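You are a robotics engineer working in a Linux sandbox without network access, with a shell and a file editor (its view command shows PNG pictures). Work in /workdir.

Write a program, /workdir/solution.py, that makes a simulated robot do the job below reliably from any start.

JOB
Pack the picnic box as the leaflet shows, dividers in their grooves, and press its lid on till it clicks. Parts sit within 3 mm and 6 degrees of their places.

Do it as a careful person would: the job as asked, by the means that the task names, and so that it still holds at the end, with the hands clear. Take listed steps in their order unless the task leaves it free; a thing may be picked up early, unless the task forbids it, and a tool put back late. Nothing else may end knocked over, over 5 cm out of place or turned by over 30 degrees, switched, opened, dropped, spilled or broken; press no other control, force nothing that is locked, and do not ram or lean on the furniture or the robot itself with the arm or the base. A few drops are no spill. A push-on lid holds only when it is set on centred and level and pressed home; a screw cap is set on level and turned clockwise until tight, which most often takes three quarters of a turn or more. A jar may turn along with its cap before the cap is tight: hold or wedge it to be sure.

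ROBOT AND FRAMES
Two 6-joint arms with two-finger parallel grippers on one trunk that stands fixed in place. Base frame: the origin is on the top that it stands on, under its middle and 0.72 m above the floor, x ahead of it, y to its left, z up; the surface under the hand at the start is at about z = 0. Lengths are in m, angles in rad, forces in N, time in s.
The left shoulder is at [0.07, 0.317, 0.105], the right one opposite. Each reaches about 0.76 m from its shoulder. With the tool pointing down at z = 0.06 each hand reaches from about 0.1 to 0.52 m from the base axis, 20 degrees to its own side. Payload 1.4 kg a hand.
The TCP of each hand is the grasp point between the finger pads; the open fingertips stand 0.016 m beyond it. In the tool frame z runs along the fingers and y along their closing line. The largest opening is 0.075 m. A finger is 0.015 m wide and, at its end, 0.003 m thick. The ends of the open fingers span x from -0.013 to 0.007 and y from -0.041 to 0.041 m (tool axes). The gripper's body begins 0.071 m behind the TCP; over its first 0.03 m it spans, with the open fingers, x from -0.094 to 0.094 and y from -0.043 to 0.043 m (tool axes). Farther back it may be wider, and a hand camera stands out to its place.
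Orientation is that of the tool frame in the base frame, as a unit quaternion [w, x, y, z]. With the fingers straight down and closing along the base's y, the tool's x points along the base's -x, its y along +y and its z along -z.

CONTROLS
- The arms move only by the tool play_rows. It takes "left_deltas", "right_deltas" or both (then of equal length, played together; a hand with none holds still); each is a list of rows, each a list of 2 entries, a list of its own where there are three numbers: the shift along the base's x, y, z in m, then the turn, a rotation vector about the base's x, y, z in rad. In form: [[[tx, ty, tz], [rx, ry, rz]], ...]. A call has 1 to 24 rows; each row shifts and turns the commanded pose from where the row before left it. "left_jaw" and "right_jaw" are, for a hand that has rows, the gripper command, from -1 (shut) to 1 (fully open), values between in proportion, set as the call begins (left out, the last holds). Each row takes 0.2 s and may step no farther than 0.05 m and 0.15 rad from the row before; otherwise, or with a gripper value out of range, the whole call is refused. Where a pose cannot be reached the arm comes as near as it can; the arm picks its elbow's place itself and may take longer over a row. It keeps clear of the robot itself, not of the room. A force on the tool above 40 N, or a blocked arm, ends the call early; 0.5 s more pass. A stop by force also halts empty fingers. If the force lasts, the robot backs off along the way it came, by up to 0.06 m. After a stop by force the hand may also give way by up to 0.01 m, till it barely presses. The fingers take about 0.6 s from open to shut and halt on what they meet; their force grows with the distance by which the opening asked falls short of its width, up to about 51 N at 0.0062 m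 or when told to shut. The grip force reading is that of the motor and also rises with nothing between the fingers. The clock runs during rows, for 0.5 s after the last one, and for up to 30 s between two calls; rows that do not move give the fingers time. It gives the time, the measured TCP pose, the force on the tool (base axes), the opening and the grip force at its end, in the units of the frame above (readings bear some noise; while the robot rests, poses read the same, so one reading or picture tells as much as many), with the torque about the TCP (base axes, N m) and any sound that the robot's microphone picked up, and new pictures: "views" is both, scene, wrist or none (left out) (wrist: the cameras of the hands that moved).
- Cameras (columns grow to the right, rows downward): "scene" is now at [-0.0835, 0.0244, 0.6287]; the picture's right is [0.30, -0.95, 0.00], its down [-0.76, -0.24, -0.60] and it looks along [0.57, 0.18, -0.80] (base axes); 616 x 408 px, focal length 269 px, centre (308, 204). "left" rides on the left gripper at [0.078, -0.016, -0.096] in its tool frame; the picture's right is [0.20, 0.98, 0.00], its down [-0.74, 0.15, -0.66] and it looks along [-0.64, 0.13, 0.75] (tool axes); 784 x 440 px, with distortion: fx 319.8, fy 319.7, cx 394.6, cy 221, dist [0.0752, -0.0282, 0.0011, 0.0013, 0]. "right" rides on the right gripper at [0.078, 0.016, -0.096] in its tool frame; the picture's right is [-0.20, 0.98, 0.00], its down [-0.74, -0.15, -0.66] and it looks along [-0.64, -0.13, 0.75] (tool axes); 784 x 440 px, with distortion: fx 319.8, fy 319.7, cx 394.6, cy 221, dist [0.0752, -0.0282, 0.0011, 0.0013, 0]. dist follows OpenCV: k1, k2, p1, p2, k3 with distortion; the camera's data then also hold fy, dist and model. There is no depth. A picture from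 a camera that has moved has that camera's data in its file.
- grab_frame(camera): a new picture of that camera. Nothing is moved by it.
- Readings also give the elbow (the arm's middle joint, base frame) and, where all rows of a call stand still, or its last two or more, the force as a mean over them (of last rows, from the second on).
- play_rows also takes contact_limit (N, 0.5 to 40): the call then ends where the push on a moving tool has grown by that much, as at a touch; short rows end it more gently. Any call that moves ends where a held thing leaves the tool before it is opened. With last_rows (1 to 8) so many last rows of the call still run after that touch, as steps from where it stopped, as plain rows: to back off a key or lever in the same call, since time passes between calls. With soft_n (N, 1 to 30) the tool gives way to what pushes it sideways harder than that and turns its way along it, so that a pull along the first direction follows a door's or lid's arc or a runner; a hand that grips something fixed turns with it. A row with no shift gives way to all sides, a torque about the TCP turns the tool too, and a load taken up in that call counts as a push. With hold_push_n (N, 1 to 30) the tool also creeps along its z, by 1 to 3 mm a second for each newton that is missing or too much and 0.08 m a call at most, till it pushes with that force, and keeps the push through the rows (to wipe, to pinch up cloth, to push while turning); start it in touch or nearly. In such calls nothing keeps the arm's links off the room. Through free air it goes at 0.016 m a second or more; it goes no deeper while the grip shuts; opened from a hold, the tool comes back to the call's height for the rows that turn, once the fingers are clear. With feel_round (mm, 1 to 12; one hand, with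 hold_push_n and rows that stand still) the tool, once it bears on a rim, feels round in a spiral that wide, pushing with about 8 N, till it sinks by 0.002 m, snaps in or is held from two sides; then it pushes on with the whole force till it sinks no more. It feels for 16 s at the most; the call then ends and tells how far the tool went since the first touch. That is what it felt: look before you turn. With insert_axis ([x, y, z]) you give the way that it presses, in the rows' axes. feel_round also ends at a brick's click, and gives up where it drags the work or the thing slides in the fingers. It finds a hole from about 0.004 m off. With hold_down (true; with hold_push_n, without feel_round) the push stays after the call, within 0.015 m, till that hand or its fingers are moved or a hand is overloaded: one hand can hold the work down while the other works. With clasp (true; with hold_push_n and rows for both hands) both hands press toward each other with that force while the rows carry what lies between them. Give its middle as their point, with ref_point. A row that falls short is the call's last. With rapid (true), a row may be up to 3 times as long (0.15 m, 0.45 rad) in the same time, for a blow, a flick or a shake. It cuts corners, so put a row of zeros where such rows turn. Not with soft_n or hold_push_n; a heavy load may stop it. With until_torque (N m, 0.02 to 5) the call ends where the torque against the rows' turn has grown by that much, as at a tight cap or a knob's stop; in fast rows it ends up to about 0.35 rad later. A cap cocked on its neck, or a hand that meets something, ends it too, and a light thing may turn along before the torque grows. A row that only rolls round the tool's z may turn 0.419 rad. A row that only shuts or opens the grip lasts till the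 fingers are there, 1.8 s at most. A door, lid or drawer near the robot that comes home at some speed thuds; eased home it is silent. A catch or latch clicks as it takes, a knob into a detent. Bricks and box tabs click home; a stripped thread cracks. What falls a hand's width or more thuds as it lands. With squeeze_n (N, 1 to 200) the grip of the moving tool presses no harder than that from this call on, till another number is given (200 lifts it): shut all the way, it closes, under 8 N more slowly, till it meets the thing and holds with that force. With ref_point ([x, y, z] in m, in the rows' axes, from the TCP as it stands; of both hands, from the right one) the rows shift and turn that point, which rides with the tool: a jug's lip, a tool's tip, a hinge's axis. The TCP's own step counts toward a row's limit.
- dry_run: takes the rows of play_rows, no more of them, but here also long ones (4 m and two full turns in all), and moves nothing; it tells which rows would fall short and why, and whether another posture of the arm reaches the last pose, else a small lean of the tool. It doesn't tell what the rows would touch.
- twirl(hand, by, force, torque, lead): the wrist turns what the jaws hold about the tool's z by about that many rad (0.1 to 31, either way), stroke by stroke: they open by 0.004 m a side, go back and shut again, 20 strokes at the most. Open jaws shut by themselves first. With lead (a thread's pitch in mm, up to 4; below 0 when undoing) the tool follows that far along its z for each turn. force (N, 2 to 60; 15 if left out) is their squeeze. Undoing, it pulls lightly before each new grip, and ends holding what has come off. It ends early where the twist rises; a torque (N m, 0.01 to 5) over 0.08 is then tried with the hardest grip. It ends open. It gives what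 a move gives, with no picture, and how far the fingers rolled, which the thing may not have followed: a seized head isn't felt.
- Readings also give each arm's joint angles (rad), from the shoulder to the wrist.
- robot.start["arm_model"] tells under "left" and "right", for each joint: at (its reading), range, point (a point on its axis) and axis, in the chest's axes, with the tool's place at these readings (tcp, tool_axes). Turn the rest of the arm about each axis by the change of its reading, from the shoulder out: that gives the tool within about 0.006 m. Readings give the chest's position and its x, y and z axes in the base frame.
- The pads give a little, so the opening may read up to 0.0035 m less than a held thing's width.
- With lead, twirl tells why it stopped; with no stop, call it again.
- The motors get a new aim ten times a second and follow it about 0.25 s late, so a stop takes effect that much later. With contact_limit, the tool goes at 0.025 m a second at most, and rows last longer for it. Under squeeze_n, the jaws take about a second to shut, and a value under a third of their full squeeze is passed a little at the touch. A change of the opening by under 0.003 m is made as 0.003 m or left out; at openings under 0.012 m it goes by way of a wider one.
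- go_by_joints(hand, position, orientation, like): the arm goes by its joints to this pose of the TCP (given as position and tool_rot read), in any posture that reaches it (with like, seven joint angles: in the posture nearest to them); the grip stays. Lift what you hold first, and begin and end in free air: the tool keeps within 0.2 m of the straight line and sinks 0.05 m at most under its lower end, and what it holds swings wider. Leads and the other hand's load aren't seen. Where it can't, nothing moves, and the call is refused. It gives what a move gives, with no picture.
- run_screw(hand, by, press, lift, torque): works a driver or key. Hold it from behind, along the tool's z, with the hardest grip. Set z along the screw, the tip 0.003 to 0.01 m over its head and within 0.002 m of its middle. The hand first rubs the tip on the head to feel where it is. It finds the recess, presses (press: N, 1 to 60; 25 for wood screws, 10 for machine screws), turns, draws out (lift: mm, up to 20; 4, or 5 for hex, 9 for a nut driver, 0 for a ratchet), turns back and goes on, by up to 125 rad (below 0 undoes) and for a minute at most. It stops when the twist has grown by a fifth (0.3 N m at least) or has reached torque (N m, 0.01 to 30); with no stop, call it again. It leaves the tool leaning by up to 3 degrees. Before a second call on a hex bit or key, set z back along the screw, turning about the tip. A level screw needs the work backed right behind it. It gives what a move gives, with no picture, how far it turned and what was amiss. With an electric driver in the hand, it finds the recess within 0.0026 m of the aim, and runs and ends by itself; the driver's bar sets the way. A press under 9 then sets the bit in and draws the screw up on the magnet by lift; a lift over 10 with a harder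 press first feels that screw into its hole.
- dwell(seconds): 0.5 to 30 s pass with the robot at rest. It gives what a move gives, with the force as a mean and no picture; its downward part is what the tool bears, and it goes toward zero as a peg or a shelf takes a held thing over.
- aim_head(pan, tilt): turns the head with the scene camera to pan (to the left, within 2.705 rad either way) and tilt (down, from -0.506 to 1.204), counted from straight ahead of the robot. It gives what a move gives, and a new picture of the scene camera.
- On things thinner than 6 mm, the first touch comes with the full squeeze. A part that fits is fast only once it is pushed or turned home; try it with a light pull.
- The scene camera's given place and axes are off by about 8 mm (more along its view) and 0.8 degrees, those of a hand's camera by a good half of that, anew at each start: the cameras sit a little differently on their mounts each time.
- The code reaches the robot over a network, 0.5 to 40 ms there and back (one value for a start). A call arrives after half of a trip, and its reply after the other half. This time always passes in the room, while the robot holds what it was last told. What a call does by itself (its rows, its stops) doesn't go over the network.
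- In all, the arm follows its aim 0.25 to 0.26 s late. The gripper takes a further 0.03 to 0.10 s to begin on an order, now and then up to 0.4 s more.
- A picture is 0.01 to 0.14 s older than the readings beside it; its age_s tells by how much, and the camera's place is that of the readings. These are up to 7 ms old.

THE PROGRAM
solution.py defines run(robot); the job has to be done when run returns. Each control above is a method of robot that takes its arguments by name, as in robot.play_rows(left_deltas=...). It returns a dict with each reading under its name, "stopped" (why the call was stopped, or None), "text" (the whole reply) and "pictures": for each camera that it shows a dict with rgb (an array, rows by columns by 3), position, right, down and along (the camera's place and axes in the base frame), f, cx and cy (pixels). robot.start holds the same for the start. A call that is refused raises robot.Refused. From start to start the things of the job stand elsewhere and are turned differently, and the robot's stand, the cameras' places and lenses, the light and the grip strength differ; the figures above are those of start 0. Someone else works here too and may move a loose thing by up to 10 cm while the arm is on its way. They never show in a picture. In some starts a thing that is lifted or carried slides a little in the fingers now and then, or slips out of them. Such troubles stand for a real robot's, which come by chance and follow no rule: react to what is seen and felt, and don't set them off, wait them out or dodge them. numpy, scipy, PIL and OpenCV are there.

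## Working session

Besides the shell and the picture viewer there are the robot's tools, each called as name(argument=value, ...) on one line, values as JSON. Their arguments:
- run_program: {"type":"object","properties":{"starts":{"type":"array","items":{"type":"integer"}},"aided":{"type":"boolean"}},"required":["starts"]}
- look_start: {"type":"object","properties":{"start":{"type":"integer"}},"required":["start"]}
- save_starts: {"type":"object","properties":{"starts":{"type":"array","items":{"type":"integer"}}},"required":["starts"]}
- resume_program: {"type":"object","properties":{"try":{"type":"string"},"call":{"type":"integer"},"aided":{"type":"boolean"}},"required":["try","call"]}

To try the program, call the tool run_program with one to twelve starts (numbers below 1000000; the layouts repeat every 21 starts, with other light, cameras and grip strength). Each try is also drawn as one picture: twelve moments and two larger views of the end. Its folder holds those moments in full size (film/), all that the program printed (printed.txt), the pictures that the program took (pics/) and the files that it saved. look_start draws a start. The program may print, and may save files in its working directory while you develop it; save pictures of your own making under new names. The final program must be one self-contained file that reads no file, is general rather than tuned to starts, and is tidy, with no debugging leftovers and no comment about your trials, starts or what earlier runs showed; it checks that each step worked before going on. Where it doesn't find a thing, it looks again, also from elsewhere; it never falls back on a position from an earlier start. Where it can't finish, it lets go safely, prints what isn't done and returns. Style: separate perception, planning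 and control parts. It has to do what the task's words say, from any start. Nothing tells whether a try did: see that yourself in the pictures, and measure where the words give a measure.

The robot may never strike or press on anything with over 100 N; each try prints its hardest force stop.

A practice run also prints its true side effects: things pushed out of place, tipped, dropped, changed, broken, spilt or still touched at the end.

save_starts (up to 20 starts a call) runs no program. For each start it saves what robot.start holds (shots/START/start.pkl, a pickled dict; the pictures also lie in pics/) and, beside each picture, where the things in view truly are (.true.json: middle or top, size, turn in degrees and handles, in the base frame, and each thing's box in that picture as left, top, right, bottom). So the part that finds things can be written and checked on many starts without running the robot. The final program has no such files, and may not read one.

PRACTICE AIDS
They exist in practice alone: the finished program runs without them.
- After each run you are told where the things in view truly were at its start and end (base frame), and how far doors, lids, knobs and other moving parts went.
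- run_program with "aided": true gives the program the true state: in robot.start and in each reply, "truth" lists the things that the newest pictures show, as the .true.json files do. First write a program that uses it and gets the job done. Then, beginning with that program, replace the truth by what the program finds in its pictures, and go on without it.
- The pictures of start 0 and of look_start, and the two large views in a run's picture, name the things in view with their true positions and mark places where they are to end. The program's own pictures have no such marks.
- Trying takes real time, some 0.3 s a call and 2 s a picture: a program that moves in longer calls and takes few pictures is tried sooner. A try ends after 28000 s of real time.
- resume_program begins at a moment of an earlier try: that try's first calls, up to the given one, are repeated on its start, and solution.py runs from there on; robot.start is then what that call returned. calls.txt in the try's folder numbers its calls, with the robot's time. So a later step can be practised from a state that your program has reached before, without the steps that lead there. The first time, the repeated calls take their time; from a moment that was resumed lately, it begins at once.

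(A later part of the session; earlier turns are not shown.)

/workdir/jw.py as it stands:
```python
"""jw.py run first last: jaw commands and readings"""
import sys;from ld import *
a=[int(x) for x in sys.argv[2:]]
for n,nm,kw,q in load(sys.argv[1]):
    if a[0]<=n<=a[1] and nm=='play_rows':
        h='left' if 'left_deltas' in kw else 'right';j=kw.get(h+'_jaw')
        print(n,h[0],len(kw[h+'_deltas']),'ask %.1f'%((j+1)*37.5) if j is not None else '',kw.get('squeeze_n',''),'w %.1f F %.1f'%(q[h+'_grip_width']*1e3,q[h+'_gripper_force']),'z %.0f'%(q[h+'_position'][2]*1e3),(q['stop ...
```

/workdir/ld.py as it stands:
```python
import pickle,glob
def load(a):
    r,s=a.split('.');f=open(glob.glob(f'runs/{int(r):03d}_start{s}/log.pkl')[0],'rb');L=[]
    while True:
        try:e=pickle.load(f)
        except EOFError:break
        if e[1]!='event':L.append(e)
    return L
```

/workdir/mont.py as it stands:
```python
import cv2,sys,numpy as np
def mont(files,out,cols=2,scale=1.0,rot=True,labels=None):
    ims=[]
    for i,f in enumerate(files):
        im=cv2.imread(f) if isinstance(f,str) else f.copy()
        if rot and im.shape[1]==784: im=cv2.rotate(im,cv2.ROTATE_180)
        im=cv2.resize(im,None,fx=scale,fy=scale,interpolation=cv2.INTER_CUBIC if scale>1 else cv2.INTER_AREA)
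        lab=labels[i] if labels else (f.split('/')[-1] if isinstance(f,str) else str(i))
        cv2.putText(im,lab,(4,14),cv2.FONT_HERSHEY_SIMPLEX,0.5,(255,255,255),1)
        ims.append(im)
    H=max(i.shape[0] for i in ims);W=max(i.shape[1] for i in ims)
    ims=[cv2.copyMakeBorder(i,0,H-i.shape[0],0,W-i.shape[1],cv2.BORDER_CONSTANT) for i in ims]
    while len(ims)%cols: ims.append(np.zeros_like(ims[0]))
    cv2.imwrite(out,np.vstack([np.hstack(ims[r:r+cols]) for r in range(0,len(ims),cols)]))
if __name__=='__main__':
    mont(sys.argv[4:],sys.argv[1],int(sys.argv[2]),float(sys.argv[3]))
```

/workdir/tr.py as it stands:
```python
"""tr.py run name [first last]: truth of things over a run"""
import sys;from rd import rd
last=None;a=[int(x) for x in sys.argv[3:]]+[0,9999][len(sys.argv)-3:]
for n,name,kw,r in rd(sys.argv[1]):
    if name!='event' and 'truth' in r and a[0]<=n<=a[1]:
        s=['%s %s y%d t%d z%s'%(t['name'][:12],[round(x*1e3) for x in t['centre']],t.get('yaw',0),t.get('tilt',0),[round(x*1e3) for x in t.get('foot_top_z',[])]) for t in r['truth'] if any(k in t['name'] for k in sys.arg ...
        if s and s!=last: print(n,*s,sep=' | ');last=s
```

```bash
cd /workdir && awk '$1>=276 && $1<=335' runs/031_start4/dev.txt | cut -c1-220; python3 jw.py 31.4 295 326
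```

```text
 276  362.6  1032   look left 0.2s mat 1.00/147 | box 0.99/141 | long divider 0.88/77 | short divider 0.95/100 | red cup 0.72/85
 276  362.6  1032 DONE red cup 0.53 [-1.5  0.5 -0.  -0.5  0.  -0. ]
 276  362.6  1032 ===  red cup
 276  362.6  1032 PACKED red cup 0.53
 276  362.6  1032 ===  pink cake
 276  362.6  1034 pick pink cake left [3.1 8.6] [147.5 344.5  15.4] tilt 35 False
 278  366.7  1039    travel [ -1.   -2.1   0.8 -12.   -8.2  -2.3]
 279  366.7  1041   look left 0.2s mat 0.96/107 | box 0.91/47 | pink cake 0.97/40
 281  370.4  1048    slide [ 1.2  0.8 -0.5  3.   2.9  3. ] [ 0.1 -0.1  0.2]
 282  370.4  1050   look left 0.2s mat 1.00/113 | pink cake 0.77/47
 282  370.4  1050    miss [-1.3 -0.5  0.5 -4.8 -4.1  1.1]
 283  372.6  1054    slide [ 1.1  0.1 -0.9  4.2  3.8 -0.8] [0.3 0.2 0.7]
 284  372.6  1056   look left 0.1s mat 1.00/113 | pink cake 0.82/56
 284  372.6  1056    miss [-0.9 -0.7  0.8 -6.7 -5.5 -0.5]
 285  374.5  1059  nip 10.2 1 1.8 0.9
 287  377.3  1065    slide [ 0.1  0.2 -1.9  4.1 -3.  -2.6] [ 0.  -0.4 -1.2]
 288  377.3  1065 bring room 10.0
 289  381.1  1074    travel [ 1.6 -0.4  2.  -3.   5.2  5.9]
 290  381.1  1076   look left 0.4s mat 0.99/224 | pink cake 1.00/49 | WIDE | green cake 0.90/41 | omelette 0.95/21 | bottle found 1.4 1.00/69
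 291  384.3  1083    slide [-0.4 -0.8 -0.4  0.1  1.1 -1.3] [ 1.  -0.9  1.4]
 292  384.3  1086   look left 0.2s mat 1.00/134 | pink cake 0.90/48 | green cake 0.93/61 | bottle 0.97/38
 292  384.3  1086    miss [0.9 0.9 0.2 2.8 0.7 1.5]
 294  387.4  1092    slide [ 0.  -0.1 -2.   5.3 -0.7 -3.9] [ 0.4 -0.1 -0.9]
 295  387.4  1094   look left 0.2s mat 1.00/106 | pink cake 1.00/41 | green cake 1.00/30 | bottle 0.99/71
 295  387.4  1094 DONE pink cake inf [358.2 -29.1  -8.3   0.2   0.2  -0. ]
 295  387.4  1094 ===  pink cake
 295  387.4  1095 pick pink cake left [ 0.7 10. ] [133.7  64.5  21.5] tilt 1 True
 298  397.9  1112    travel [ 1.3 -0.6  0.6  1.3 -4.9 -8.3]
 299  397.9  1114   look left 0.2s mat 0.99/122 | pink cake 1.00/49 | green cake 0.94/64 | bottle 1.00/48
 301  400.8  1119    slide [ 0.1  0.1 -0.  -1.9  1.  -2.2] [ 0.1  1.4 -0.2]
 302  400.8  1120   look left 0.2s mat 1.00/117 | pink cake 1.00/54 | green cake 0.93/75 | bottle 0.92/26
 302  400.8  1120    miss [ 0.4 -0.  -0.2  0.9  3.2  4.3]
 303  402.9  1123    slide [-0.4  0.7  0.2  6.1  1.1  0.2] [ 0.5 -0.6  0. ]
 304  402.9  1125   look left 0.2s mat 1.00/99 | pink cake 1.00/60 | green cake 0.94/85 | bottle 1.00/20
 304  402.9  1125    miss [ 0.3 -0.7 -0.  -5.6 -0.2 -5.2]
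 305  405.4  1130  nip 10.8 1 6.0 2.4
 307  408.2  1137  nip 10.8 1 4.4 1.7
 309  411.1  1144    slide [-0.2 -0.3 -0.3 -4.1 -1.  -4.4] [ 0.   2.8 -0.8]
 310  411.1  1144 bring room 3.9130914508400916
 312  420.6  1168    travel [-1.4  0.5 -0.6 -3.8  1.   5.9]
 313  420.6  1170   look left 0.4s mat 1.00/113 | box 0.96/133 | long divider 0.99/73 | short divider 0.89/63 | WIDE | pink cake 0.94/49 | lid 0.99/161
 314  423.0  1176    slide [ 1.  -0.3 -0.6  3.7  3.6 -4.1] [-2.5 -1.1 -0.7]
 315  423.0  1178   look left 0.3s mat 1.00/113 | box 0.92/152 | long divider 1.00/81 | short divider 0.96/69 | pink cake 0.90/49 | lid 0.98/127
 315  423.0  1178    miss [ -1.7   0.2  -1.3 -37.4 -13.4   0.8]
 316  424.8  1182    slide [ 0.8 -0.6  0.1 -0.1  2.5  3.4] [-1.7  0.2 -0.6]
 317  424.8  1184   look left 0.3s mat 1.00/114 | box 0.91/158 | long divider 1.00/85 | short divider 0.93/72 | pink cake 0.94/49 | lid 0.96/119
 317  424.8  1184    miss [ -0.7   1.2  -0.8 -10.2  -7.8  -6.3]
 318  426.6  1188    slide [-0.7 -0.2 -1.8  1.4  1.1  1.4] [-1.2 -0.7 -0.2]
 319  426.6  1190   look left 0.4s mat 0.99/114 | box 0.90/162 | long divider 0.64/83 | short divider 0.96/72 | pink cake 0.92/49 | lid 0.97/116
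 319  426.6  1190    miss [ 0.7  1.1  1.5 -8.6 -6.5 -2.3]
 320  429.2  1197    slide [ -0.6  -1.2   1.2 -10.1  -1.8   1.3] [-1.5 -0.4  1.9]
 321  429.2  1200   look left 1.0s mat 1.00/71 | box 0.85/157 | long divider 0.97/102 | short divider 0.87/85 | WIDE | pink cake 0.90/48 | lid 0.99/74
 321  429.2  1200    miss [  0.1   1.2  -2.9 -80.4 -16.1  -6.5]
 322  432.1  1208    slide [ 0.3 -0.3  2.  -7.9 -3.6  3.3] [-0.4  0.5  3.2]
 323  432.1  1210   look left 0.5s mat 1.00/65 | box 0.88/156 | long divider 0.98/102 | short divider 0.96/49 | WIDE | pink cake 1.00/47 | lid 1.00/58
 323  432.1  1210    miss [ -0.5   1.   -1.7 -61.4 -14.7  -6.1]
 325  439.9  1230    slide [-0.9  1.3 -2.7  6.8  7.2 -0.5] [ 0.5 -0.7 -2.2]
 326  439.9  1233   look left 0.8s mat 1.00/85 | box 0.87/160 | long divider 0.65/94 | short divider 0.96/76 | pink cake 0.28/47 | lid 0.99/114 | pink cake found  0.71/55
 326  439.9  1233 DONE pink cake 16.88 [  -5.5  -11.5   13.5   68.3  116.4 -110.3]
 326  439.9  1233 ===  pink cake
 328  444.6  1244    travel [-0.6  0.7  1.1  5.   1.6 -7.2]
 329  444.6  1246   look left 0.6s mat 0.98/189 | WIDE | box 0.76/95 | long divider 0.94/106 | short divider 0.98/44 | lid 0.95/78
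 331  448.9  1258    travel [ 0.3  0.4  1.5  7.  -2.8 -2.1]
 332  448.9  1260   look left 0.4s mat 0.99/108 | box 0.94/165 | long divider 0.39/64 | short divider 0.96/24 | lid 0.97/105
 333  450.3  1264   look scene 0.1s 
 334  454.1  1273    travel [-0.6  0.1  1.2 -1.1 -1.8  8.8]
 335  455.3  1275    travel [ 0.7  0.4  0.3  1.3 -2.5  3.4]
297 l 24 ask 32.7  w 33.2 F 0.1 z 90  393.7
298 l 18 ask 32.7  w 33.2 F 0.1 z 88  397.9
301 l 7 ask 39.7  w 40.0 F 0.1 z 66  400.8
303 l 7   w 40.0 F 0.1 z 48  402.9
305 l 2 ask 0.0 1 w 23.2 F 2.4 z 48  405.4
306 l 1 ask 40.0 200 w 40.4 F 0.1 z 48  406.3
307 l 2 ask 0.0 1 w 24.8 F 1.7 z 48  408.2
308 l 1 ask 25.0 200 w 24.8 F 1.7 z 48  408.9
309 l 7   w 24.8 F 1.5 z 110  411.1
311 l 24   w 24.8 F 1.9 z 110  416.5
312 l 18   w 24.8 F 1.9 z 107  420.6
314 l 7   w 24.8 F 1.5 z 85  423.0
316 l 5   w 24.8 F 2.2 z 84  424.8
318 l 5   w 24.8 F 1.4 z 81  426.6
320 l 8   w 24.8 F 2.3 z 49  429.2
322 l 6   w 24.8 F 2.5 z 47  432.1
324 l 2 ask 37.0  w 32.8 F 0.1 z 48  438.4
325 l 5   w 32.8 F 0.1 z 83  439.9
```

```bash
cd /workdir && for s in 0 2 9 16 19; do python3 lg.py 31.$s; done; sed -n 325,435p src/d_scene.py
```

```text
## 0 | 0 box  | 6 LD l0° h2. =0.65[1.9 0.6 0.1 0.1 -0.2 -0.2] | 60 LD ok0.65 | 60 SD l0° h-1.4 =0.43 | 103 roll l10° =0.58 | 131 roll l31° =0.28 | 157 roll l30° =0.22 | 182 roll l40° =1.44[-2.5 3.5 0.3 -0.1 0.3 0.] | 213 roll l20° =0.73[-0.1 2.2 0.1 0.3 0.4 -0.] | 250 roll ok0.73 | 250 BC l8° =0.36 | 272 RC l2° =0.62[-1.8 -0. 0.1 0.7 0.5 0.] | 294 RC ok0.62 | 294 PC l2° b l2° =0.27 | 323 GC l0° =0.57 | 350 OM l36°> =aside | 370 OM l15° =0.39 | 397 OM l24° =0.43 | 424 BO l10° =0.27 | 444 box .27 .28 .93 .31 .60 .52 .35 .69 .59 .84 .33 .41 .45 | 450 lid l59°> =aside | 469 lid l20° =0.33
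## 2 | 0 box  | 6 LD l0° h1.6 =0.19 | 56 SD l0° h-0.9 =0.27 | 101 roll l10° =0.07 | 129 roll l15° =0.24 | 156 roll l16° =0.23 | 183 roll l40° =0.20 | 208 BC l2° =0.21 | 231 RC l2° =0.20 | 251 PC l35°> =aside | 272 PC l0° =0.33 | 299 GC l24° =aside | 318 GC l0° =0.36 | 341 OM l15° =0.33 | 366 OM l23° =0.11 | 389 BO l9° =0.14 | 409 box .27 .20 .39 .10 .30 .42 .16 .12 .14 .57 .32 .14 .22 | 415 lid l40°> =aside | 448 lid l20° =0.26
## 9 | 0 box  | 6 LD l0° h0.9 =0.19 | 52 SD l0° h-0.5 =0.12 | 99 roll l10° =0.31 | 122 roll l0° =0.09 | 147 roll l31° =0.44 | 174 roll l48°> =aside | 193 roll l1° =0.21 | 220 BC l2° =0.27 | 241 RC l2° =1.17[-2.8 -2.1 0.2 0.3 0.3 -0.] | 265 RC l1° =0.34 | 293 PC r20°> !no grip reaches it | 301 PC r22°> =aside | 336 PC l45°> =aside | 358 PC l0° =2.77[6.4 5.3 -0.2 0.2 0.1 0.] | 386 PC l0° =0.54 | 421 GC l2° =1.14[2.1 2.7 0.1 -0.2 0.1 0.] | 444 GC l0° =0.39 | 485 OM l15° =0.39 | 508 OM l20° =0.12 | 534 BO r37°> =aside | 557 BO l10° =0.21 | 578 box .20 .08 .41 .23 .64 .13 1.52 1.23 .55 .35 .34 .15 .19 | 584 BC l0° =0.09 | 614 RC l1° =0.58 | 640 box .21 .09 .46 .22 .67 .18 .20 .50 1.22 1.37 .28 .21 .14 | 646 PC l0° =0.38 | 675 GC l0° =0.65[-1.3 -1.4 0.1 -0. -0.1 0.] | 710 GC ok0.65 | 710 box .21 .10 .41 .24 .76 .22 .22 .50 .36 .58 .28 .22 .16 | 716 lid l59°> =aside | 738 lid l20° =0.29
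## 16 | 0 box  | 6 LD l0° h1. =0.63[0.6 1.8 0.1 0.4 0.3 -0.] | 52 LD ok0.63 | 52 SD l0° h-0.5 =0.25 | 101 roll l11° l10° =0.08 | 130 roll l16° =0.17 | 157 roll l15° =0.27 | 184 roll l53°> =aside | 206 roll l0° =0.22 | 231 BC l1° =0.83[-2.5 0.2 -0. -0.5 0.2 -0.] | 264 RC l2° =0.44 | 286 PC l1° =1.07[-0. -3.2 0.2 0.2 0. -0.] | 312 GC l1° =0.37 | 337 OM l20° =0.56 | 360 OM r36°> !stopped in row 13 (right hand) | 377 OM =aside | 390 OM l10° =0.24 | 414 BO l9° =0.20 | 436 box .27 .11 .58 .29 .41 .56 .56 .21 .48 .56 .58 .23 .10 | 442 lid l54°> =aside | 464 lid l20° =0.37
## 19 | 0 box  | 6 LD l10° h1.6 =0.19 | 56 SD l0° h-1.3 =0.07 | 103 roll l10° =0.33 | 132 roll l20° =0.40 | 158 roll l20° =0.06 | 189 roll l56°> !no grip reaches it | 192 roll !no grip reaches it+ | 214 roll l54°> =aside | 270 roll l0° =0.14 | 292 BC l9° =0.43 | 316 RC l36°> =aside | 335 RC l10° =0.17 | 355 PC l0° =0.57 | 380 GC l36°> =aside | 399 GC l1° =0.46 | 420 OM l15° =0.17 | 444 OM l11° =0.53 | 469 BO l10° l10° =0.08 | 494 box .17 .06 .16 .23 .08 .15 .14 .15 .71 .50 .12 .33 .04 | 500 lid !no grip reaches it+++++ | 586 lid
        for thing in self.parts:
            if self.close and self.shows(thing) and thing.toppled and not isinstance(thing.parent, Hand):
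                thing.reversal += self._weigh_ends(thing)
        if self.focus and self.focus.lost:
            self._note_searched()

    # ---- what a picture should show ---------------------------------------------------

    def _others(self, *but):
        """Everything else that can hide a thing, as (solid, pose in the camera's frame)."""
        view = inverse(self.camera.pose)
        nodes = [t for t in self.things if t.known and t is not self.mat] + list(self.hands.values())
        nodes = [node for node in nodes if node not in but]
        poses = [view @ node.pose for node in nodes]
        return [(solid, pose) for node, pose in zip(nodes, poses) for solid in node.solids if solid.paint != "clear"]

    def _limbs(self):
        view = inverse(self.camera.pose)
        return [(solid, view @ hand.linkage.links(hand.joints)[link]) for hand in self.hands.values() for link, solid in LIMBS]

    def _relation(self, node):
        """A node's pose in the camera's frame, its twist per error, and that twist's covariance."""
        slopes = adjoint(inverse(node.pose)) @ (node.slopes() - self.camera.slopes())
        return inverse(self.camera.pose) @ node.pose, slopes, slopes @ self.belief.cov @ slopes.T

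    def _on_level(self, pixels, height):
        """Where the sight lines through pixels meet a level plane."""
        eye = self.camera.pose
        rays = self.picture.rays(np.asarray(pixels, float)) @ eye[:3, :3].T
        return eye[:3, 3] + rays * ((height - eye[2, 3]) / rays[:, 2:].clip(max=-1e-3))

    def _blobs(self, mask, height, least):
        """The patches of a mask, each as a sample of its points on a level plane and its area there."""
        count, labels, stats, _ = cv2.connectedComponentsWithStats(mask.astype("u1"))
        for label in range(1, count):
            x, y, width, rows, size = stats[label]
            if size >= least:
                pixels = np.argwhere(labels[y:y + rows, x:x + width] == label)[::size // 1500 + 1, ::-1] + (x, y)
                points = self._on_level(pixels, height)
                depth = carry(inverse(self.camera.pose), points)[:, 2].mean()
                yield points, size * (depth / self.picture.focal[0]) ** 2

    def _balance(self, name):
        """Set the camera's white balance from the bare mat; tells whether it changed."""
        grid = np.stack(np.meshgrid(np.arange(-0.38, 0.39, 0.01), np.arange(-0.13, 0.14, 0.01), [0.006]), -1)
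        points = carry(inverse(self.camera.pose) @ self.mat.pose, grid.reshape(-1, 3))
        points = points[self.picture.shows(self.picture.pixels(points))]
        points = points[~hidden(points, self._others(self.mat), 8 * MM)]
        pixels = self.picture.pixels(points)[None]
        bare = probe(self.picture.paint("mat"), pixels)[0] > 0.2 if len(points) else np.zeros(0, bool)
        if bare.sum() < 120:
            return False
        gain = MAT_COLOUR / np.median(probe(self.picture.raw, pixels)[0][bare], axis=0)
        changed = abs(gain / self.gains[name] - 1).max() > 0.05
        self.gains[name] = (gain + self.gains[name]) / 2 if self.close and not changed else gain
        return changed

    # ---- following known things -------------------------------------------------------

    def _accept(self, match, slopes, pose, middle, radius):
        """Fuse a match, allowing for small faults of the shape and the lens."""
        blur = 0.12 * MM + 0.15 * norm((pose @ shift(*middle))[:3, 3]) / self.picture.focal[0]
        change = adjoint(shift(*middle))
        floor = change @ np.diag(np.repeat([blur, blur / radius], 3) ** 2) @ change.T
        soften = np.linalg.inv(np.eye(6) + match.information @ floor)
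        self.belief.update(slopes, soften @ match.information, soften @ match.pull)

    def _calibrate(self):
        """Learn from the fingers how a hand's camera sits on its mount."""
        hand = self.camera.parent
        if hand is None or hand.width < 20 * MM or np.trace(self.belief.cov[self.camera.slot, self.camera.slot]) < 1e-6:
            return
        pose, slopes, covariance = self._relation(hand)
        match = fit(self.picture, hand.solids, pose, covariance, self._others(hand), rounds=7)
        self.fits.append(("fingers", match))  #DEV
        if match and match.count > 120 and match.support > 0.8:
            self._accept(match, slopes, pose, np.zeros(3), 0.05)

    def _regain(self):
        """If the mat is out of place in a hand's picture, see whether the arm stands higher or lower than believed."""
        hand, others, belief = self.camera.parent, self._others(self.mat), self.belief
        match = hand and self._track(self.mat, others)
        if not match or match.count < 60 or match.support > 0.55:
            return
        best, plain, cov = (0.75, belief.mean.copy(), belief.cov.copy()), belief.mean.copy(), belief.cov
        belief.fade(hand.play, np.ones(6), np.diag((np.array([0.5, 1.5, 1.5, 1.5, 0.5, 0.5]) * DEG) ** 2))
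        for droop in (0, -1.5, 1.5, -3, 3):
            belief.mean[hand.play] = plain[hand.play] + droop * DEG * np.array([0, 1, 1, 1, 0, 0])
            match = self._track(self.mat, others)
            if match and match.count > 60 and match.support > best[0]:
                best = match.support, belief.mean.copy(), cov
        _, belief.mean, belief.cov = best
        self.fits.append(("REGAIN %.2f" % best[0], match))  #DEV

    def _track(self, thing, others, slack=np.zeros(6)):
        """Fit a thing near where it is believed to be, allowing it to have strayed by a slack."""
        pose, _, covariance = self._relation(thing)
        covariance = covariance + doubt(thing.kind, thing.base, slack)
        outline = Outline(self.picture, thing.solids, pose, others)
        if len(outline) < 16:
            return None
        moves = outline.slopes(pose)
        reach = 3 * np.sqrt(((moves @ covariance) * moves).sum(1)).max()
        starts = [None]
        if reach > 6 and thing.kind is not MAT:
            starts = [slide_onto(self.picture, thing.solids, pose, others, min(reach, 70))[0]]
        if thing.kind in DIVIDERS and slack.any():
            starts += [pose @ shift(k * slack[0]) for k in (-2, -1, 1, 2)]
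        if thing.kind.mark.blends and slack.any():
            starts += [pose @ shift(x * MM, y * MM) for x, y in ((0, 0), (2, 0), (-2, 0), (0, 2), (0, -2))]
        if thing is self.box and self.close:    # its rims have several edges side by side
```

```bash
cd /workdir && python3 rv.py 31.4 1.6 300 240 313:400:290 317:400:290 319:400:290 321:400:290 323:400:290 326:400:290; python3 tr.py 31.4 "rice cake,fluted cup" 300 327 | cut -c1-250 | tail -30
```

```text
300 | fluted cup [423, 302, 21] y-53 t0 z[10, 33] | rice cake [148, 70, 22] y83 t0 z[6, 37] | fluted cup [387, 266, 21] y-17 t0 z[10, 33] | rice cake [103, 161, 22] y174 t0 z[6, 37]
309 | fluted cup [423, 302, 21] y-53 t0 z[10, 33] | rice cake [148, 70, 83] y83 t0 z[67, 99] | fluted cup [387, 266, 21] y-17 t0 z[10, 33] | rice cake [103, 161, 22] y174 t0 z[6, 37]
311 | fluted cup [423, 302, 21] y-53 t0 z[10, 33] | rice cake [306, 153, 88] y-134 t1 z[72, 104] | fluted cup [387, 266, 21] y-17 t0 z[10, 33] | rice cake [103, 161, 22] y174 t0 z[6, 37]
312 | fluted cup [423, 302, 21] y-53 t0 z[10, 33] | rice cake [424, 301, 84] y-37 t1 z[69, 100] | fluted cup [387, 266, 21] y-17 t0 z[10, 33] | rice cake [103, 161, 22] y174 t0 z[6, 37]
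314 | fluted cup [423, 302, 21] y-53 t0 z[10, 33] | rice cake [423, 305, 63] y-36 t6 z[45, 81] | fluted cup [387, 266, 21] y-17 t0 z[10, 33] | rice cake [103, 161, 22] y174 t0 z[6, 37]
316 | fluted cup [423, 302, 21] y-53 t0 z[10, 33] | rice cake [422, 304, 62] y-36 t8 z[43, 80] | fluted cup [387, 266, 21] y-17 t0 z[10, 33] | rice cake [103, 161, 22] y174 t0 z[6, 37]
318 | fluted cup [423, 302, 21] y-53 t0 z[10, 33] | rice cake [421, 304, 59] y-36 t9 z[40, 78] | fluted cup [387, 266, 21] y-17 t0 z[10, 33] | rice cake [103, 161, 22] y174 t0 z[6, 37]
320 | fluted cup [423, 302, 21] y-53 t0 z[10, 33] | rice cake [421, 304, 29] y-38 t0 z[14, 45] | fluted cup [387, 266, 21] y-17 t0 z[10, 33] | rice cake [103, 161, 22] y174 t0 z[6, 37]
322 | fluted cup [423, 302, 21] y-53 t0 z[10, 33] | rice cake [422, 303, 29] y-39 t0 z[14, 45] | fluted cup [387, 266, 21] y-17 t0 z[10, 33] | rice cake [103, 161, 22] y174 t0 z[6, 37]
324 | fluted cup [423, 302, 22] y-50 t1 z[10, 33] | rice cake [422, 304, 30] y-36 t1 z[14, 45] | fluted cup [387, 266, 21] y-17 t0 z[10, 33] | rice cake [103, 161, 22] y174 t0 z[6, 37]
325 | fluted cup [422, 303, 55] y-51 t1 z[44, 67] | rice cake [421, 304, 63] y-37 t1 z[48, 79] | fluted cup [387, 266, 21] y-17 t0 z[10, 33] | rice cake [103, 161, 22] y174 t0 z[6, 37]
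```

View /workdir/v/a.png

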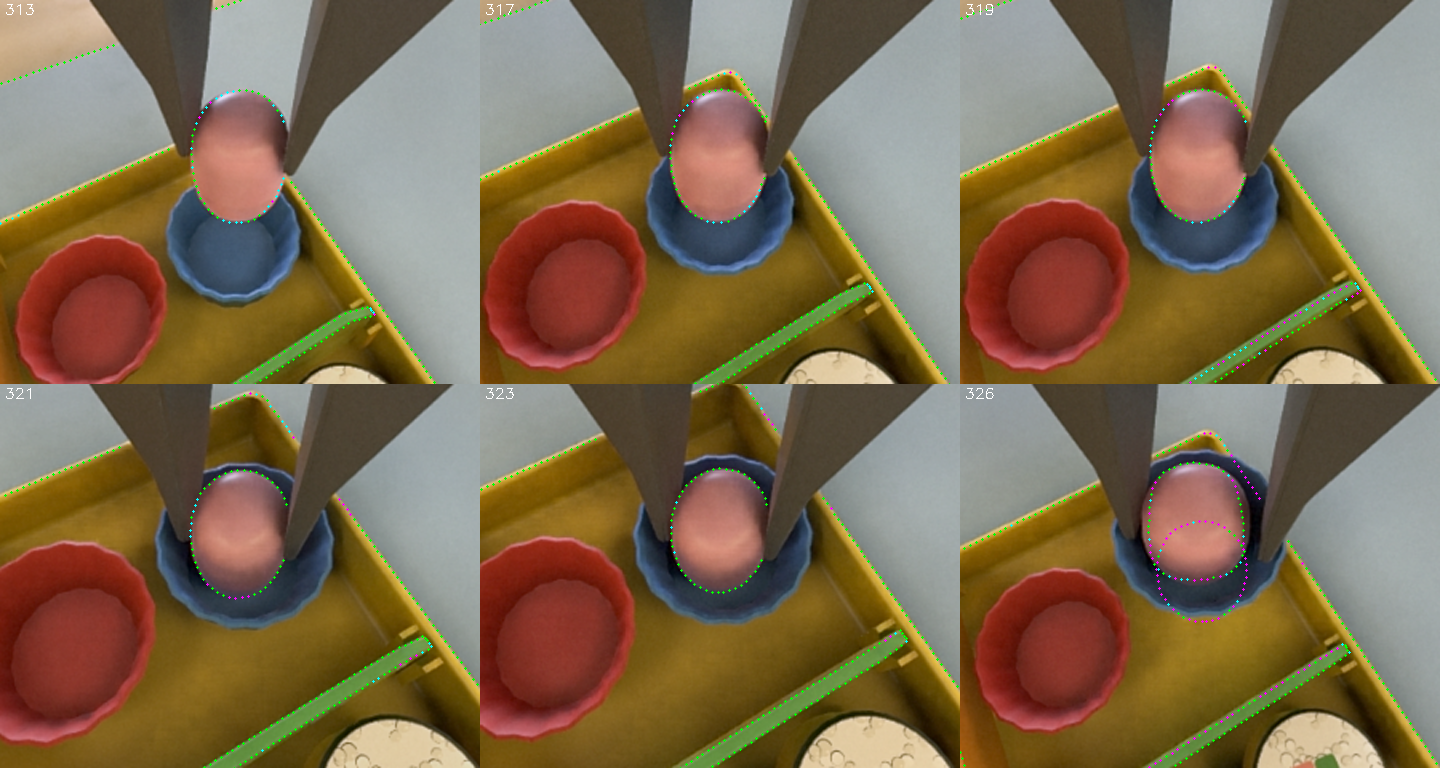

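```bash
cd /workdir && cat replay.py rel.py t_plan.py; cat src/c_image.py
```

```text
"""replay.py run [first last] : rerun the perception over a run's log, from the checkpoint before first"""
import sys,glob,time,pickle,rec
import main as M
from main import *
from rd import rd,folder
NAME={'roll':'seaweed rice roll','blue cup':'fluted cup','red cup':'fluted cup','pink cake':'rice cake','green cake':'rice cake','omelette':'omelette slice','bottle':'sauce bottle','lid':'snap lid','box':'picnic box'}
def replay(run,last=9999,first=0):
    d=folder(run);L=rd(run);sc=None
    cp=max([int(f[-8:-4]) for f in glob.glob(d+'/snap/cp*.pkl') if int(f[-8:-4])<=first],default=0)
    def look(n):
        for f in glob.glob(f'{d}/snap/{n:04d}?.pkl'):
            yield rec.load(f)
    if cp: sc=rec.load(f'{d}/snap/cp{cp:04d}.pkl').scene
    for n,name,kw,r in L:
        if n>last: return
        if cp and n<=cp: continue
        if name=='event':
            getattr(sc,kw)(*[sc.things[v] if k=='T' else sc.hands[v] if k=='H' else v for k,v in r]);continue
        if name=='start':
            s=int(d.split('start')[-1]);old,nm,data,tr=next(look(0));st=dict(r);st['pictures']={}
            for h in HANDS:
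                P=old.hands[h].reading@old.hands[h].camera.base;st['pictures'][h]=dict(right=P[:3,0],down=P[:3,1],along=P[:3,2],position=P[:3,3])
            sc=Scene(st)
        elif name not in('grab_frame','dry_run'): sc.read(r)
        for old,nm,data,truth in look(n):
            sc.focus=None if old.focus is None else sc.things[old.things.index(old.focus)]
            sc.parts[:]=[sc.things[old.things.index(t)] for t in old.parts]
            t=time.time();sc.observe(nm,data);sc.dt=time.time()-t;yield n,nm,sc,truth
def short(k): return k if k=='WIDE' else ''.join(w[0] for w in k.split()[:2]).upper()+'*'*('found' in k) if ' ' in k.split(' found')[0] else k.split()[0][:3]+'*'*('found' in k)
def inbox(sc,t,truth):
    """estimated and true middle in the box frame, mm"""
    b=[x for x in truth or [] if x['name']=='picnic box']
    if not b or not t.known: return None
    B=shift(*b[0]['centre'][:2],.006)@turn(2,b[0]['yaw']*DEG);e=carry(inverse(sc.box.pose),t.middle[None])[0]
    c=[(carry(inverse(B),np.array([x['centre']]))[0],x) for x in truth if x['name']==NAME.get(t.kind.name,t.kind.name)]
    if not c: return None
    p,x=min(c,key=lambda q:norm(q[0]-e));return e*1e3,p*1e3,x
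def fmt(v): return '('+' '.join('%.1f'%x for x in v)+')'
if __name__=='__main__':
    a=[int(x) for x in sys.argv[2:]]+[0,9999][len(sys.argv)-2:]
    for n,nm,sc,truth in replay(sys.argv[1],a[1],a[0]):
        if n>=a[0]:
            t=sc.focus;q=t and t is not sc.box and inbox(sc,t,truth)
            ex=f" {'H' if isinstance(t.parent,Hand) else 'B' if t.parent else 'T'} err{fmt(q[0]-q[1])} true{fmt(q[1])} t{np.arccos(min(1,abs(t.pose[2,2])))/DEG:.0f}/{q[2]['tilt']}" if q else ''
            print(n,nm[0]+ex,' '.join(f'{short(k)}{m.support*100:.0f}' if m else k for k,m in sc.fits if (m or k=='WIDE') and k!='mat'),flush=True)
"""rel.py run.. : estimated and true error in the box before and after each release, along the tool's x and y"""
import sys,glob,re,rec,main as M,numpy as np,collections
from ld import load
from replay import NAME
np.set_printoptions(precision=1,suppress=True,sign=' ',floatmode='fixed')
R=collections.defaultdict(list)
for arg in sys.argv[1:]:
 n,_,s=arg.partition('.')
 for d in sorted(glob.glob(f'/workdir/runs/{int(n):03d}_start{s or "*"}')):
    snaps=sorted(glob.glob(d+'/snap/[0-9]*.pkl'));st=d.split('start')[-1]
    for l in open(d+'/dev.txt'):
        m=re.match(r' *(\d+) .*DONE (\D+) ([\d.]+) \[(.*)\]',l)
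        if not m or 'divider' in m[2] or 'lid' in m[2]: continue
        k=int(m[1]);fs=[f for f in snaps if int(f[-9:-5])<=k][-2:];row=[]
        for f in fs:
            sc,nm,data,tr=rec.load(f);sc.observe(nm,data);h=sc.hands[nm];t=sc.focus
            P=M.Planner(sc);B=sc.box.pose[:3,:3];pl=(P.place(t)@M.shift(*t.kind.middle))[:3,3]
            if f is fs[0]: A=M.turn(2,M.heading(h.pose))[:3,:3]
            e=(t.middle-pl)@A*1e3
            b=[x for x in tr if x['name']=='picnic box'][0];yaw=b['yaw']+180*round((M.heading(sc.box.pose)/M.DEG-b['yaw'])/180)
            TB=M.shift(*b['centre'][:2],.006)@M.turn(2,yaw*M.DEG);tp=M.carry(TB@M.inverse(sc.box.pose),pl[None])[0]
            c=min((x for x in tr if x['name']==NAME.get(t.kind.name,t.kind.name)),key=lambda x:np.linalg.norm(x['centre']-tp))
            row+=[e,(c['centre']-tp)@A*1e3]
        kind=m[2].split()[-1];R[kind].append(row)
        if kind=='cake' or np.hypot(*row[3][:2])>2: print(st,k,kind,*row)
for k,v in R.items():
    v=np.array(v);print(k,len(v),'pre est/true, post est/true\n  med',*np.median(v,0),'\n  sd ',*v.std(0),' est-true sd',(v[:,0]-v[:,1]).std(0),(v[:,2]-v[:,3]).std(0))
from main import *
import pickle,glob,time,json,sys
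np.set_printoptions(linewidth=200,suppress=True,precision=2)
NAME={'roll':'seaweed rice roll','blue cup':'fluted cup','red cup':'fluted cup','pink cake':'rice cake','green cake':'rice cake','omelette':'omelette slice','bottle':'sauce bottle','lid':'snap lid'}
def world(n):
    st=pickle.load(open(f'shots/{n}/start.pkl','rb'));sc=Scene(st);tr=[]
    for m in range(n,70,21):
        for f in glob.glob(f'shots/{m}/pics/*.true.json'):
            for t in json.load(open(f))['things']:
                if 'size' in t and not any(t['name']==x['name'] and norm(np.array(t['centre'])-x['centre'])<.01 for x in tr): tr.append(t)
    straight=st['left_position'][0]>.3;M=shift(.35,-.03)@turn(2,-90*DEG) if straight else shift(.438,.297)@turn(2,-135*DEG);s=spread(1,1)
    sc.mat.put(M,s);sc.box.put(M@shift(.072,.01,.006),s);sc.rack.put(M@shift(.295,.075,.006),s);sc.leaflet.put(M@shift(y=.18)@turn(0,-30*DEG),s);sc.cloth.put(M@shift(-.54,-.08),s)
    for t in sc.parts+[sc.lid]:
        c=[x for x in tr if x['name']==NAME.get(t.kind.name,t.kind.name)]
        if c: x=c[0];tr.remove(x);t.put(shift(*x['centre'])@turn(2,x['yaw']*DEG)@turn(1,90*DEG*(x['tilt']>60))@shift(*-t.kind.middle),s)
    return sc
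for n in ([int(a) for a in sys.argv[1:]] or range(21)) if __name__=="__main__" else []:
    sc=world(n);pl=Planner(sc);o='';t0=time.time()
    for t in sc.parts+[sc.lid]:
        o+=' '+''.join(w[0] for w in t.kind.name.split()).upper()+':'
        for k in range(4):
            if not t.known: o+='?';break
            mv=pl.choose(t)
            if mv is None: o+='NONE(%.2f)'%norm(t.middle-mv0) if 0 else 'NONE';break
            z=mv.tool[:3,2];p=np.degrees(np.arctan2(-mv.tool[2,0]*-1,-mv.tool[2,2]))
            o+=f'{mv.hand.name[0]}{p:.0f}/{mv.cost[0]:.1f}'
            t.put(mv.hand.pose@inverse(mv.tool),spread(1,1),mv.hand);mv.hand.width=mv.width;mv.hand.held=t
            tg=pl.place(t) if mv.spot is None else mv.spot;r=pl.set_down(mv.hand,tg,mv.width);mv.hand.held=None
            if r is None: o+='NOSET';break
            r=tg@r[0],r[1]
            if mv.spot is None:
                if len(sys.argv)>1: P=inverse(sc.box.pose)@r[0]@mv.tool;o+=f'[fin{heading(P)/DEG%360-180:.0f} tip{(P@shift(z=.0158))[2,3]*1e3:.0f} room{r[1]*1e3:.1f}]'
                break
            t.put(r[0],spread(1,1));o+='>'
        t.put(pl.place(t),spread(1,1),sc.box)
    print(n,f'{time.time()-t0:.0f}s',o,flush=True)
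# ======================================================================================
# Perception: pictures and outlines
# ======================================================================================

class Picture:
    """A white-balanced picture with its lens."""

    def __init__(self, data, gain):
        self.raw = data["rgb"]
        self.rgb = self.raw.astype("f4") * gain.astype("f4")
        self.focal = np.array([data["f"], data.get("fy", data["f"])])
        self.centre = np.array([data["cx"], data["cy"]])
        self.dist = np.array(data.get("dist", np.zeros(5)), float)
        self.size = np.array(self.raw.shape[1::-1])
        smooth = cv2.GaussianBlur(self.rgb, (3, 3), 0.6) / 255
        hue, saturation, value = cv2.split(cv2.cvtColor(smooth, cv2.COLOR_RGB2HSV))
        hue[hue > 300] -= 360
        saturation[hue > 140] *= -1
        self.hsv = hue, saturation, value
        self.field = 1.15 * (self.rays(np.array([(0, 0), self.size]))[:, :2] ** 2).sum(1).max()
        self._paints = {}

    def paint(self, name):
        """How well each pixel matches the paint, from 0 to 1."""
        if name not in self._paints:
            match = np.ones(self.raw.shape[:2], "f4")
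            for channel, bounds in zip(self.hsv, PAINTS[name]):
                if bounds:
                    a, b, c, d = bounds
                    match *= np.minimum((channel - a) / (b - a), (d - channel) / (d - c)).clip(0, 1)
            self._paints[name] = match
        return self._paints[name]

    def pixels(self, points):
        """Pixels of points given in the camera's frame."""
        xy = points[..., :2] / points[..., 2:].clip(1e-4)
        x, y = xy[..., 0], xy[..., 1]
        k1, k2, p1, p2, k3 = self.dist
        r2 = np.minimum(x * x + y * y, self.field)
        tangential = np.stack([2 * p1 * x * y + p2 * (r2 + 2 * x * x), p1 * (r2 + 2 * y * y) + 2 * p2 * x * y], -1)
        radial = 1 + r2 * (k1 + r2 * (k2 + r2 * k3))
        return (xy * radial[..., None] + tangential * (r2 < self.field)[..., None]) * self.focal + self.centre

    def rays(self, pixels):
        flat = ((pixels - self.centre) / self.focal).reshape(-1, 1, 2).astype(float)
        xy = cv2.undistortPoints(flat, np.eye(3), self.dist).reshape(-1, 2)
        return np.c_[xy, np.ones(len(xy))]

    def shows(self, pixels, border=4):
        return ((pixels > border) & (pixels < self.size - 1 - border)).all(-1)


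def probe(image, pixels):
    pixels = pixels.astype("f4")
    return cv2.remap(image, pixels[..., 0], pixels[..., 1], cv2.INTER_LINEAR, borderMode=cv2.BORDER_REPLICATE)


def silhouette(picture, solid, pose, spacing, near=0.02):
    """Points on a piece's outline (camera frame) and their outward normals in the picture."""
    sight = solid.edges.mean(1) + pose[:3, 3] @ pose[:3, :3]
    gloss = solid.gloss * (norm(pose[:3, 3]) < 0.35)
    seen = (solid.sides @ sight[:, :, None])[..., 0] < -gloss * norm(sight)[:, None] * abs(solid.sides[..., 1])
    ends = carry(pose, solid.edges[seen[:, 0] != seen[:, 1]])
    flipped = seen[seen[:, 0] != seen[:, 1], 1]
    ends[flipped] = ends[flipped, ::-1]
    ends = ends[ends[..., 2].max(1) > near]
    if not len(ends):
        return np.zeros((0, 3)), np.zeros((0, 2))
    way = ends[:, ::-1] - ends
    ends = ends + way * ((near - ends[..., 2:]).clip(0) / way[..., 2:].clip(1e-9))
    flat = ends[..., :2] / ends[..., 2:]
    length = norm(flat[:, 1] - flat[:, 0]) * picture.focal[0]
    spacing = np.clip(length.sum() / 40, 1, spacing)
    order = np.argsort(np.arctan2(*(flat.mean(1) - flat.mean((0, 1))).T))
    marks = np.r_[0, np.cumsum(np.maximum(length[order] / spacing, 4 * (gloss > 0)))]
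    along = np.arange(0.5, marks[-1])
    i = np.searchsorted(marks, along, "right") - 1
    a, b = ends[order[i], 0], ends[order[i], 1]
    t = ((along - marks[i]) / (marks[i + 1] - marks[i]))[:, None]
    t = t / b[:, 2:] / ((1 - t) / a[:, 2:] + t / b[:, 2:])
    points = a + (b - a) * t
    pixels = picture.pixels(points)
    tangent = picture.pixels(points + (b - a) * 1e-3) - pixels
    normals = tangent[:, ::-1] * (-1, 1) / norm(tangent)[:, None].clip(1e-12)
    keep = picture.shows(pixels)
    return points[keep], normals[keep]


def contour(picture, solid, pose, spacing):
    """A piece's outline with its normals and shades; a wall seen from outside shows the lit inner edge of its rim."""
    def facing(points):
        local = carry(inverse(pose), points)
        excess = abs(local[:, :2]) - (solid.high[:2] - solid.high[:2].min())
        out = np.sign(local[:, :2]) * (excess / solid.high[:2].min()).clip(0) ** (1 if solid.layers[0, 3] > 0.01 else 9)
        return -((out / norm(out)[:, None]) @ pose[:3, :2].T * points).sum(1) / norm(points), local[:, 2]

    points, normals = silhouette(picture, solid, pose, spacing)
    if not solid.wall or norm(pose[:3, 3]) > 0.35:
        return points, normals, np.full(len(points), SHADES.get(solid.paint, 0))
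    sine, height = facing(points)
    keep = (height > 3 * MM) | (sine > 0.45)
    rim, inward = silhouette(picture, solid.mouth, pose, spacing)
    sharp = facing(rim)[0] > 0
    return (np.vstack([points[keep], rim[sharp]]), np.vstack([normals[keep], -inward[sharp]]),
            np.repeat([SHADES.get(solid.paint, 0), 1], [keep.sum(), sharp.sum()]))


def hidden(points, others, margin):
    """Which points (camera frame) lie behind one of the (solid, pose) pairs."""
    covered = np.zeros(len(points), bool)
    if not others or not len(points):
        return covered
    poses = np.array([pose for _, pose in others])
    centres = carry(poses, np.array([solid.centre for solid, _ in others])[:, None])
    share = ((centres * points).sum(-1) / (points * points).sum(1)).clip(0, 1)
    near = norm(points * share[..., None] - centres) < np.array([[solid.radius + margin] for solid, _ in others])
    for i in np.flatnonzero(near.any(1)):
        back = inverse(poses[i])
        covered[near[i]] |= others[i][0].blocks(back[:3, 3], carry(back, points[near[i]]), margin)
    return covered


class Outline:
    """The visible outline of a thing in a picture, as points fixed to the thing."""

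    def __init__(self, picture, solids, pose, others, spacing=4.0):
        self.picture, self.blends = picture, solids[0].blends
        found = []
        for solid in (s for s in solids if s.paint in PAINTS):
            points, normals, shades = contour(picture, solid, pose, spacing)
            beside = points + np.c_[normals, np.zeros(len(points))] * points[:, 2:] * 2 / picture.focal[0]
            mates = [(s, pose) for s in solids if s is not solid and s.paint != "clear"]
            alike = [(s, p) for s, p in mates if s.paint in (solid.paint, "plain")]
            alike += [(s, p) for s, p in others if solid.paint == "dark" and s.paint in ("grey", "plain")]
            keep = ~hidden(points, mates, -0.3 * MM) & ~hidden(beside * 3, alike, 0.0)
            keep &= ~hidden(points * (1 - 4 * MM / norm(points))[:, None], others, 0.8 * MM)
            if solid.capped:
                keep &= carry(inverse(pose), points)[:, 2] < solid.high[2] - 1.5 * MM
            found.append((points[keep], normals[keep], shades[keep, None], np.full(keep.sum(), solid.paint)))
        points, self.normals, self.shades, self.paints = (np.concatenate(c) for c in zip(*found))
        self.points = carry(inverse(pose), points)
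        self.pixels = picture.pixels(points)

    def __len__(self):
        return len(self.points)

    def paint_at(self, pixels):
        """The match of each point's own paint at pixels shaped (points, any, 2)."""
        match = np.zeros(pixels.shape[:2], "f4")
        for name in set(self.paints):
            rows = self.paints == name
            match[rows] = probe(self.picture.paint(name), pixels[rows])
        return match

    def contrast(self, offsets, gap):
        """How well the outline parts its paint from the rest when moved by each offset."""
        pixels, across = self.pixels[:, None] + offsets, self.normals[:, None] * gap
        inside, outside = self.paint_at(pixels - across), self.paint_at(pixels + across)
        if self.blends:
            step = probe(self.picture.rgb, pixels - across) - probe(self.picture.rgb, pixels + across)
            outside *= 1 - 0.6 * inside * (norm(step) / 20).clip(0, 1)
        return (inside - outside).mean(0)

    def slopes(self, pose):
        """How far each point moves outward, in pixels, per twist of the thing."""
        moves = np.concatenate([np.broadcast_to(np.eye(3)[:, None], (3, len(self), 3)),
                                np.cross(np.eye(3)[:, None], self.points)])
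        moved = self.picture.pixels(carry(pose, self.points + 1e-5 * moves))
        return ((moved - self.picture.pixels(carry(pose, self.points))) * self.normals).sum(-1).T / 1e-5

    def edges(self, reach):
        """The likeliest edge within reach pixels of each point: its pixel and its strength."""
        limit = np.ceil(reach.max()) + 2
        steps = np.arange(-limit, limit + 0.1, 0.5)
        lines = self.pixels[:, None] + self.normals[:, None] * steps[:, None]
        sideways = self.normals[:, None, ::-1] * (1, -1)
        colour = sum(probe(self.picture.rgb, lines + sideways * k) for k in (-1, 0, 1)) / 3
        match = self.paint_at(lines)
        change = colour[:, 2:] - colour[:, :-2]
        jump = norm(change)
        middle, steps = jump[:, 3:-3], steps[4:-4]
        peak = (middle >= jump[:, 2:-4]) & (middle > jump[:, 4:-2]) & self.picture.shows(lines[:, 4:-4], 2)
        light = np.log(colour.sum(-1) + 30)
        shade = (self.shades * (light[:, 2:-6] - light[:, 6:-2]) - 0.03).clip(0, 0.35)
        paint = np.maximum(match[:, :-8], match[:, 2:-6]) * (1 - np.where(self.shades, 1, 0.75) * match[:, 8:])
        unpainted = 0.18 * (reach[:, None] < 5)
        strength = peak * np.maximum(np.maximum(paint, shade), unpainted) * (middle / 14).clip(0, 1)
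        best = (strength * (1 - 0.7 * (steps / reach[:, None]) ** 2).clip(0)).argmax(1)
        rows, window = np.arange(len(self)), np.arange(-3, 4)
        near = change[rows[:, None], best[:, None] + 3 + window]
        weight = (near * near[:, 3:4]).sum(-1)
        weight = (weight - 0.4 * weight[:, 3:4]).clip(0) + 1e-9
        offset = steps[best] + 0.5 * (weight * window).sum(1) / weight.sum(1)
        return self.pixels + self.normals * offset[:, None], strength[rows, best] * (abs(steps[best]) < reach)


@dataclass
class Match:
    """A thing's pose in the camera's frame, and what the edges alone say of its twist."""
    pose: np.ndarray
    information: np.ndarray
    pull: np.ndarray
    support: float      # share of the outline that lies on an edge
    snugness: float     # the same, counting each point less the farther it is from the edge
    contrast: float     # share of it that parts the thing's paint from the rest
    count: int


def slide_onto(picture, solids, pose, others, reach):
    """Move a pose across the picture to where its outline fits best; gives (pose, contrast)."""
    outline = Outline(picture, solids, pose, others, spacing=8.0)
    if len(outline) < 8:
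        return pose, 0.0
    offset = np.zeros(2)
    for pitch in (max(reach / 8, 1.0), max(reach / 24, 0.5)):
        span = np.arange(-reach, reach + 0.01, pitch)
        offsets = np.stack(np.meshgrid(span, span), -1).reshape(-1, 2)
        scores = outline.contrast(offset + offsets, max(1.2, 0.7 * pitch))
        best = np.argmax(scores * (1 - 0.1 * (norm(offsets) / reach) ** 2))
        offset, reach = offset + offsets[best], pitch
    middle = carry(pose, outline.points).mean(0)
    ray = picture.rays(picture.pixels(middle) + offset)[0]
    return shift(*(ray * norm(middle) / norm(ray) - middle)) @ pose, scores[best]


def fit(picture, solids, expected, covariance, others, start=None, rounds=6):
    """Fit an outline to the edges in a picture, given a Gaussian belief about its pose."""
    pose = expected if start is None else start
    prior = np.zeros((7, 7))
    prior[:6, :6], prior[6, 6] = np.linalg.inv(covariance + 1e-12 * np.eye(6)), 1 / 0.25 ** 2
    widest, swell, match = 60.0 if start is None else 10.0, 0.0, None
    for _ in range(rounds):
        outline = Outline(picture, solids, pose, others)
        if len(outline) < 8:
            return None
        slopes = outline.slopes(pose)
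        reach = (3 * np.sqrt(((slopes @ covariance) * slopes).sum(1)) + 1.5).clip(2.5, widest)
        edges, strength = outline.edges(reach)
        slopes = np.c_[slopes, np.ones(len(outline))]
        for scale in np.geomspace(reach.mean() / 2, max(reach.mean() / 8, 0.35), 5):
            miss = ((edges - picture.pixels(carry(pose, outline.points))) * outline.normals).sum(1) - swell
            weight = strength / (1 + (miss / scale) ** 2 / 2) ** 2 / (0.3 + scale) ** 2
            information, pull = slopes.T @ (slopes * weight[:, None]), slopes.T @ (weight * miss)
            away = np.r_[twist_of(inverse(expected) @ pose), swell]
            step = np.linalg.solve(information + prior, pull - prior @ away)
            pose, swell = pose @ twisted(step[:6]), swell + step[6]
        pull += information @ away
        share = information[:6, 6] / (information[6, 6] + prior[6, 6])
        match = Match(pose, information[:6, :6] - np.outer(share, information[6, :6]), pull[:6] - share * pull[6],
                      np.mean((strength > 0.1) & (abs(miss) < 1.0)), np.mean((strength > 0.1) / (1 + (miss / 0.4) ** 2)),
                      outline.contrast(np.zeros((1, 2)), 1.5)[0], len(outline))
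        match.dbg = outline, edges, strength, miss, swell  #DEV
        if reach.max() <= 2.5 and abs(slopes @ step).max() < 0.15:
            break
        widest = max(2.5, min(widest, reach.max()) / 2.2)
    return match


def swirl_score(picture, pose):
    """How well the line on an omelette's visible face follows a spiral that ends at the slice's top."""
    angle = np.linspace(0, 14, 240)
    radius, face = (2 + angle) * MM, -np.sign(pose[:3, 0] @ pose[:3, 3]) * OMELETTE.half[0]
    spirals = [np.stack([face + 0 * angle, hand * radius * np.cos(angle) + y, 0.665 * radius * np.sin(angle) + z], -1)
               for hand in (-1, 1) for y in np.linspace(-1.5, 1.5, 7) * MM for z in np.linspace(-0.8, 0.8, 5) * MM]
    light = picture.rgb.sum(-1) + 30
    line = (1 - light / cv2.GaussianBlur(light, (0, 0), 2)).clip(-0.08, 0.08)
    return (probe(line, picture.pixels(carry(pose, np.array(spirals) + OMELETTE.middle))) @ radius).max() / radius.sum() / 0.08
```

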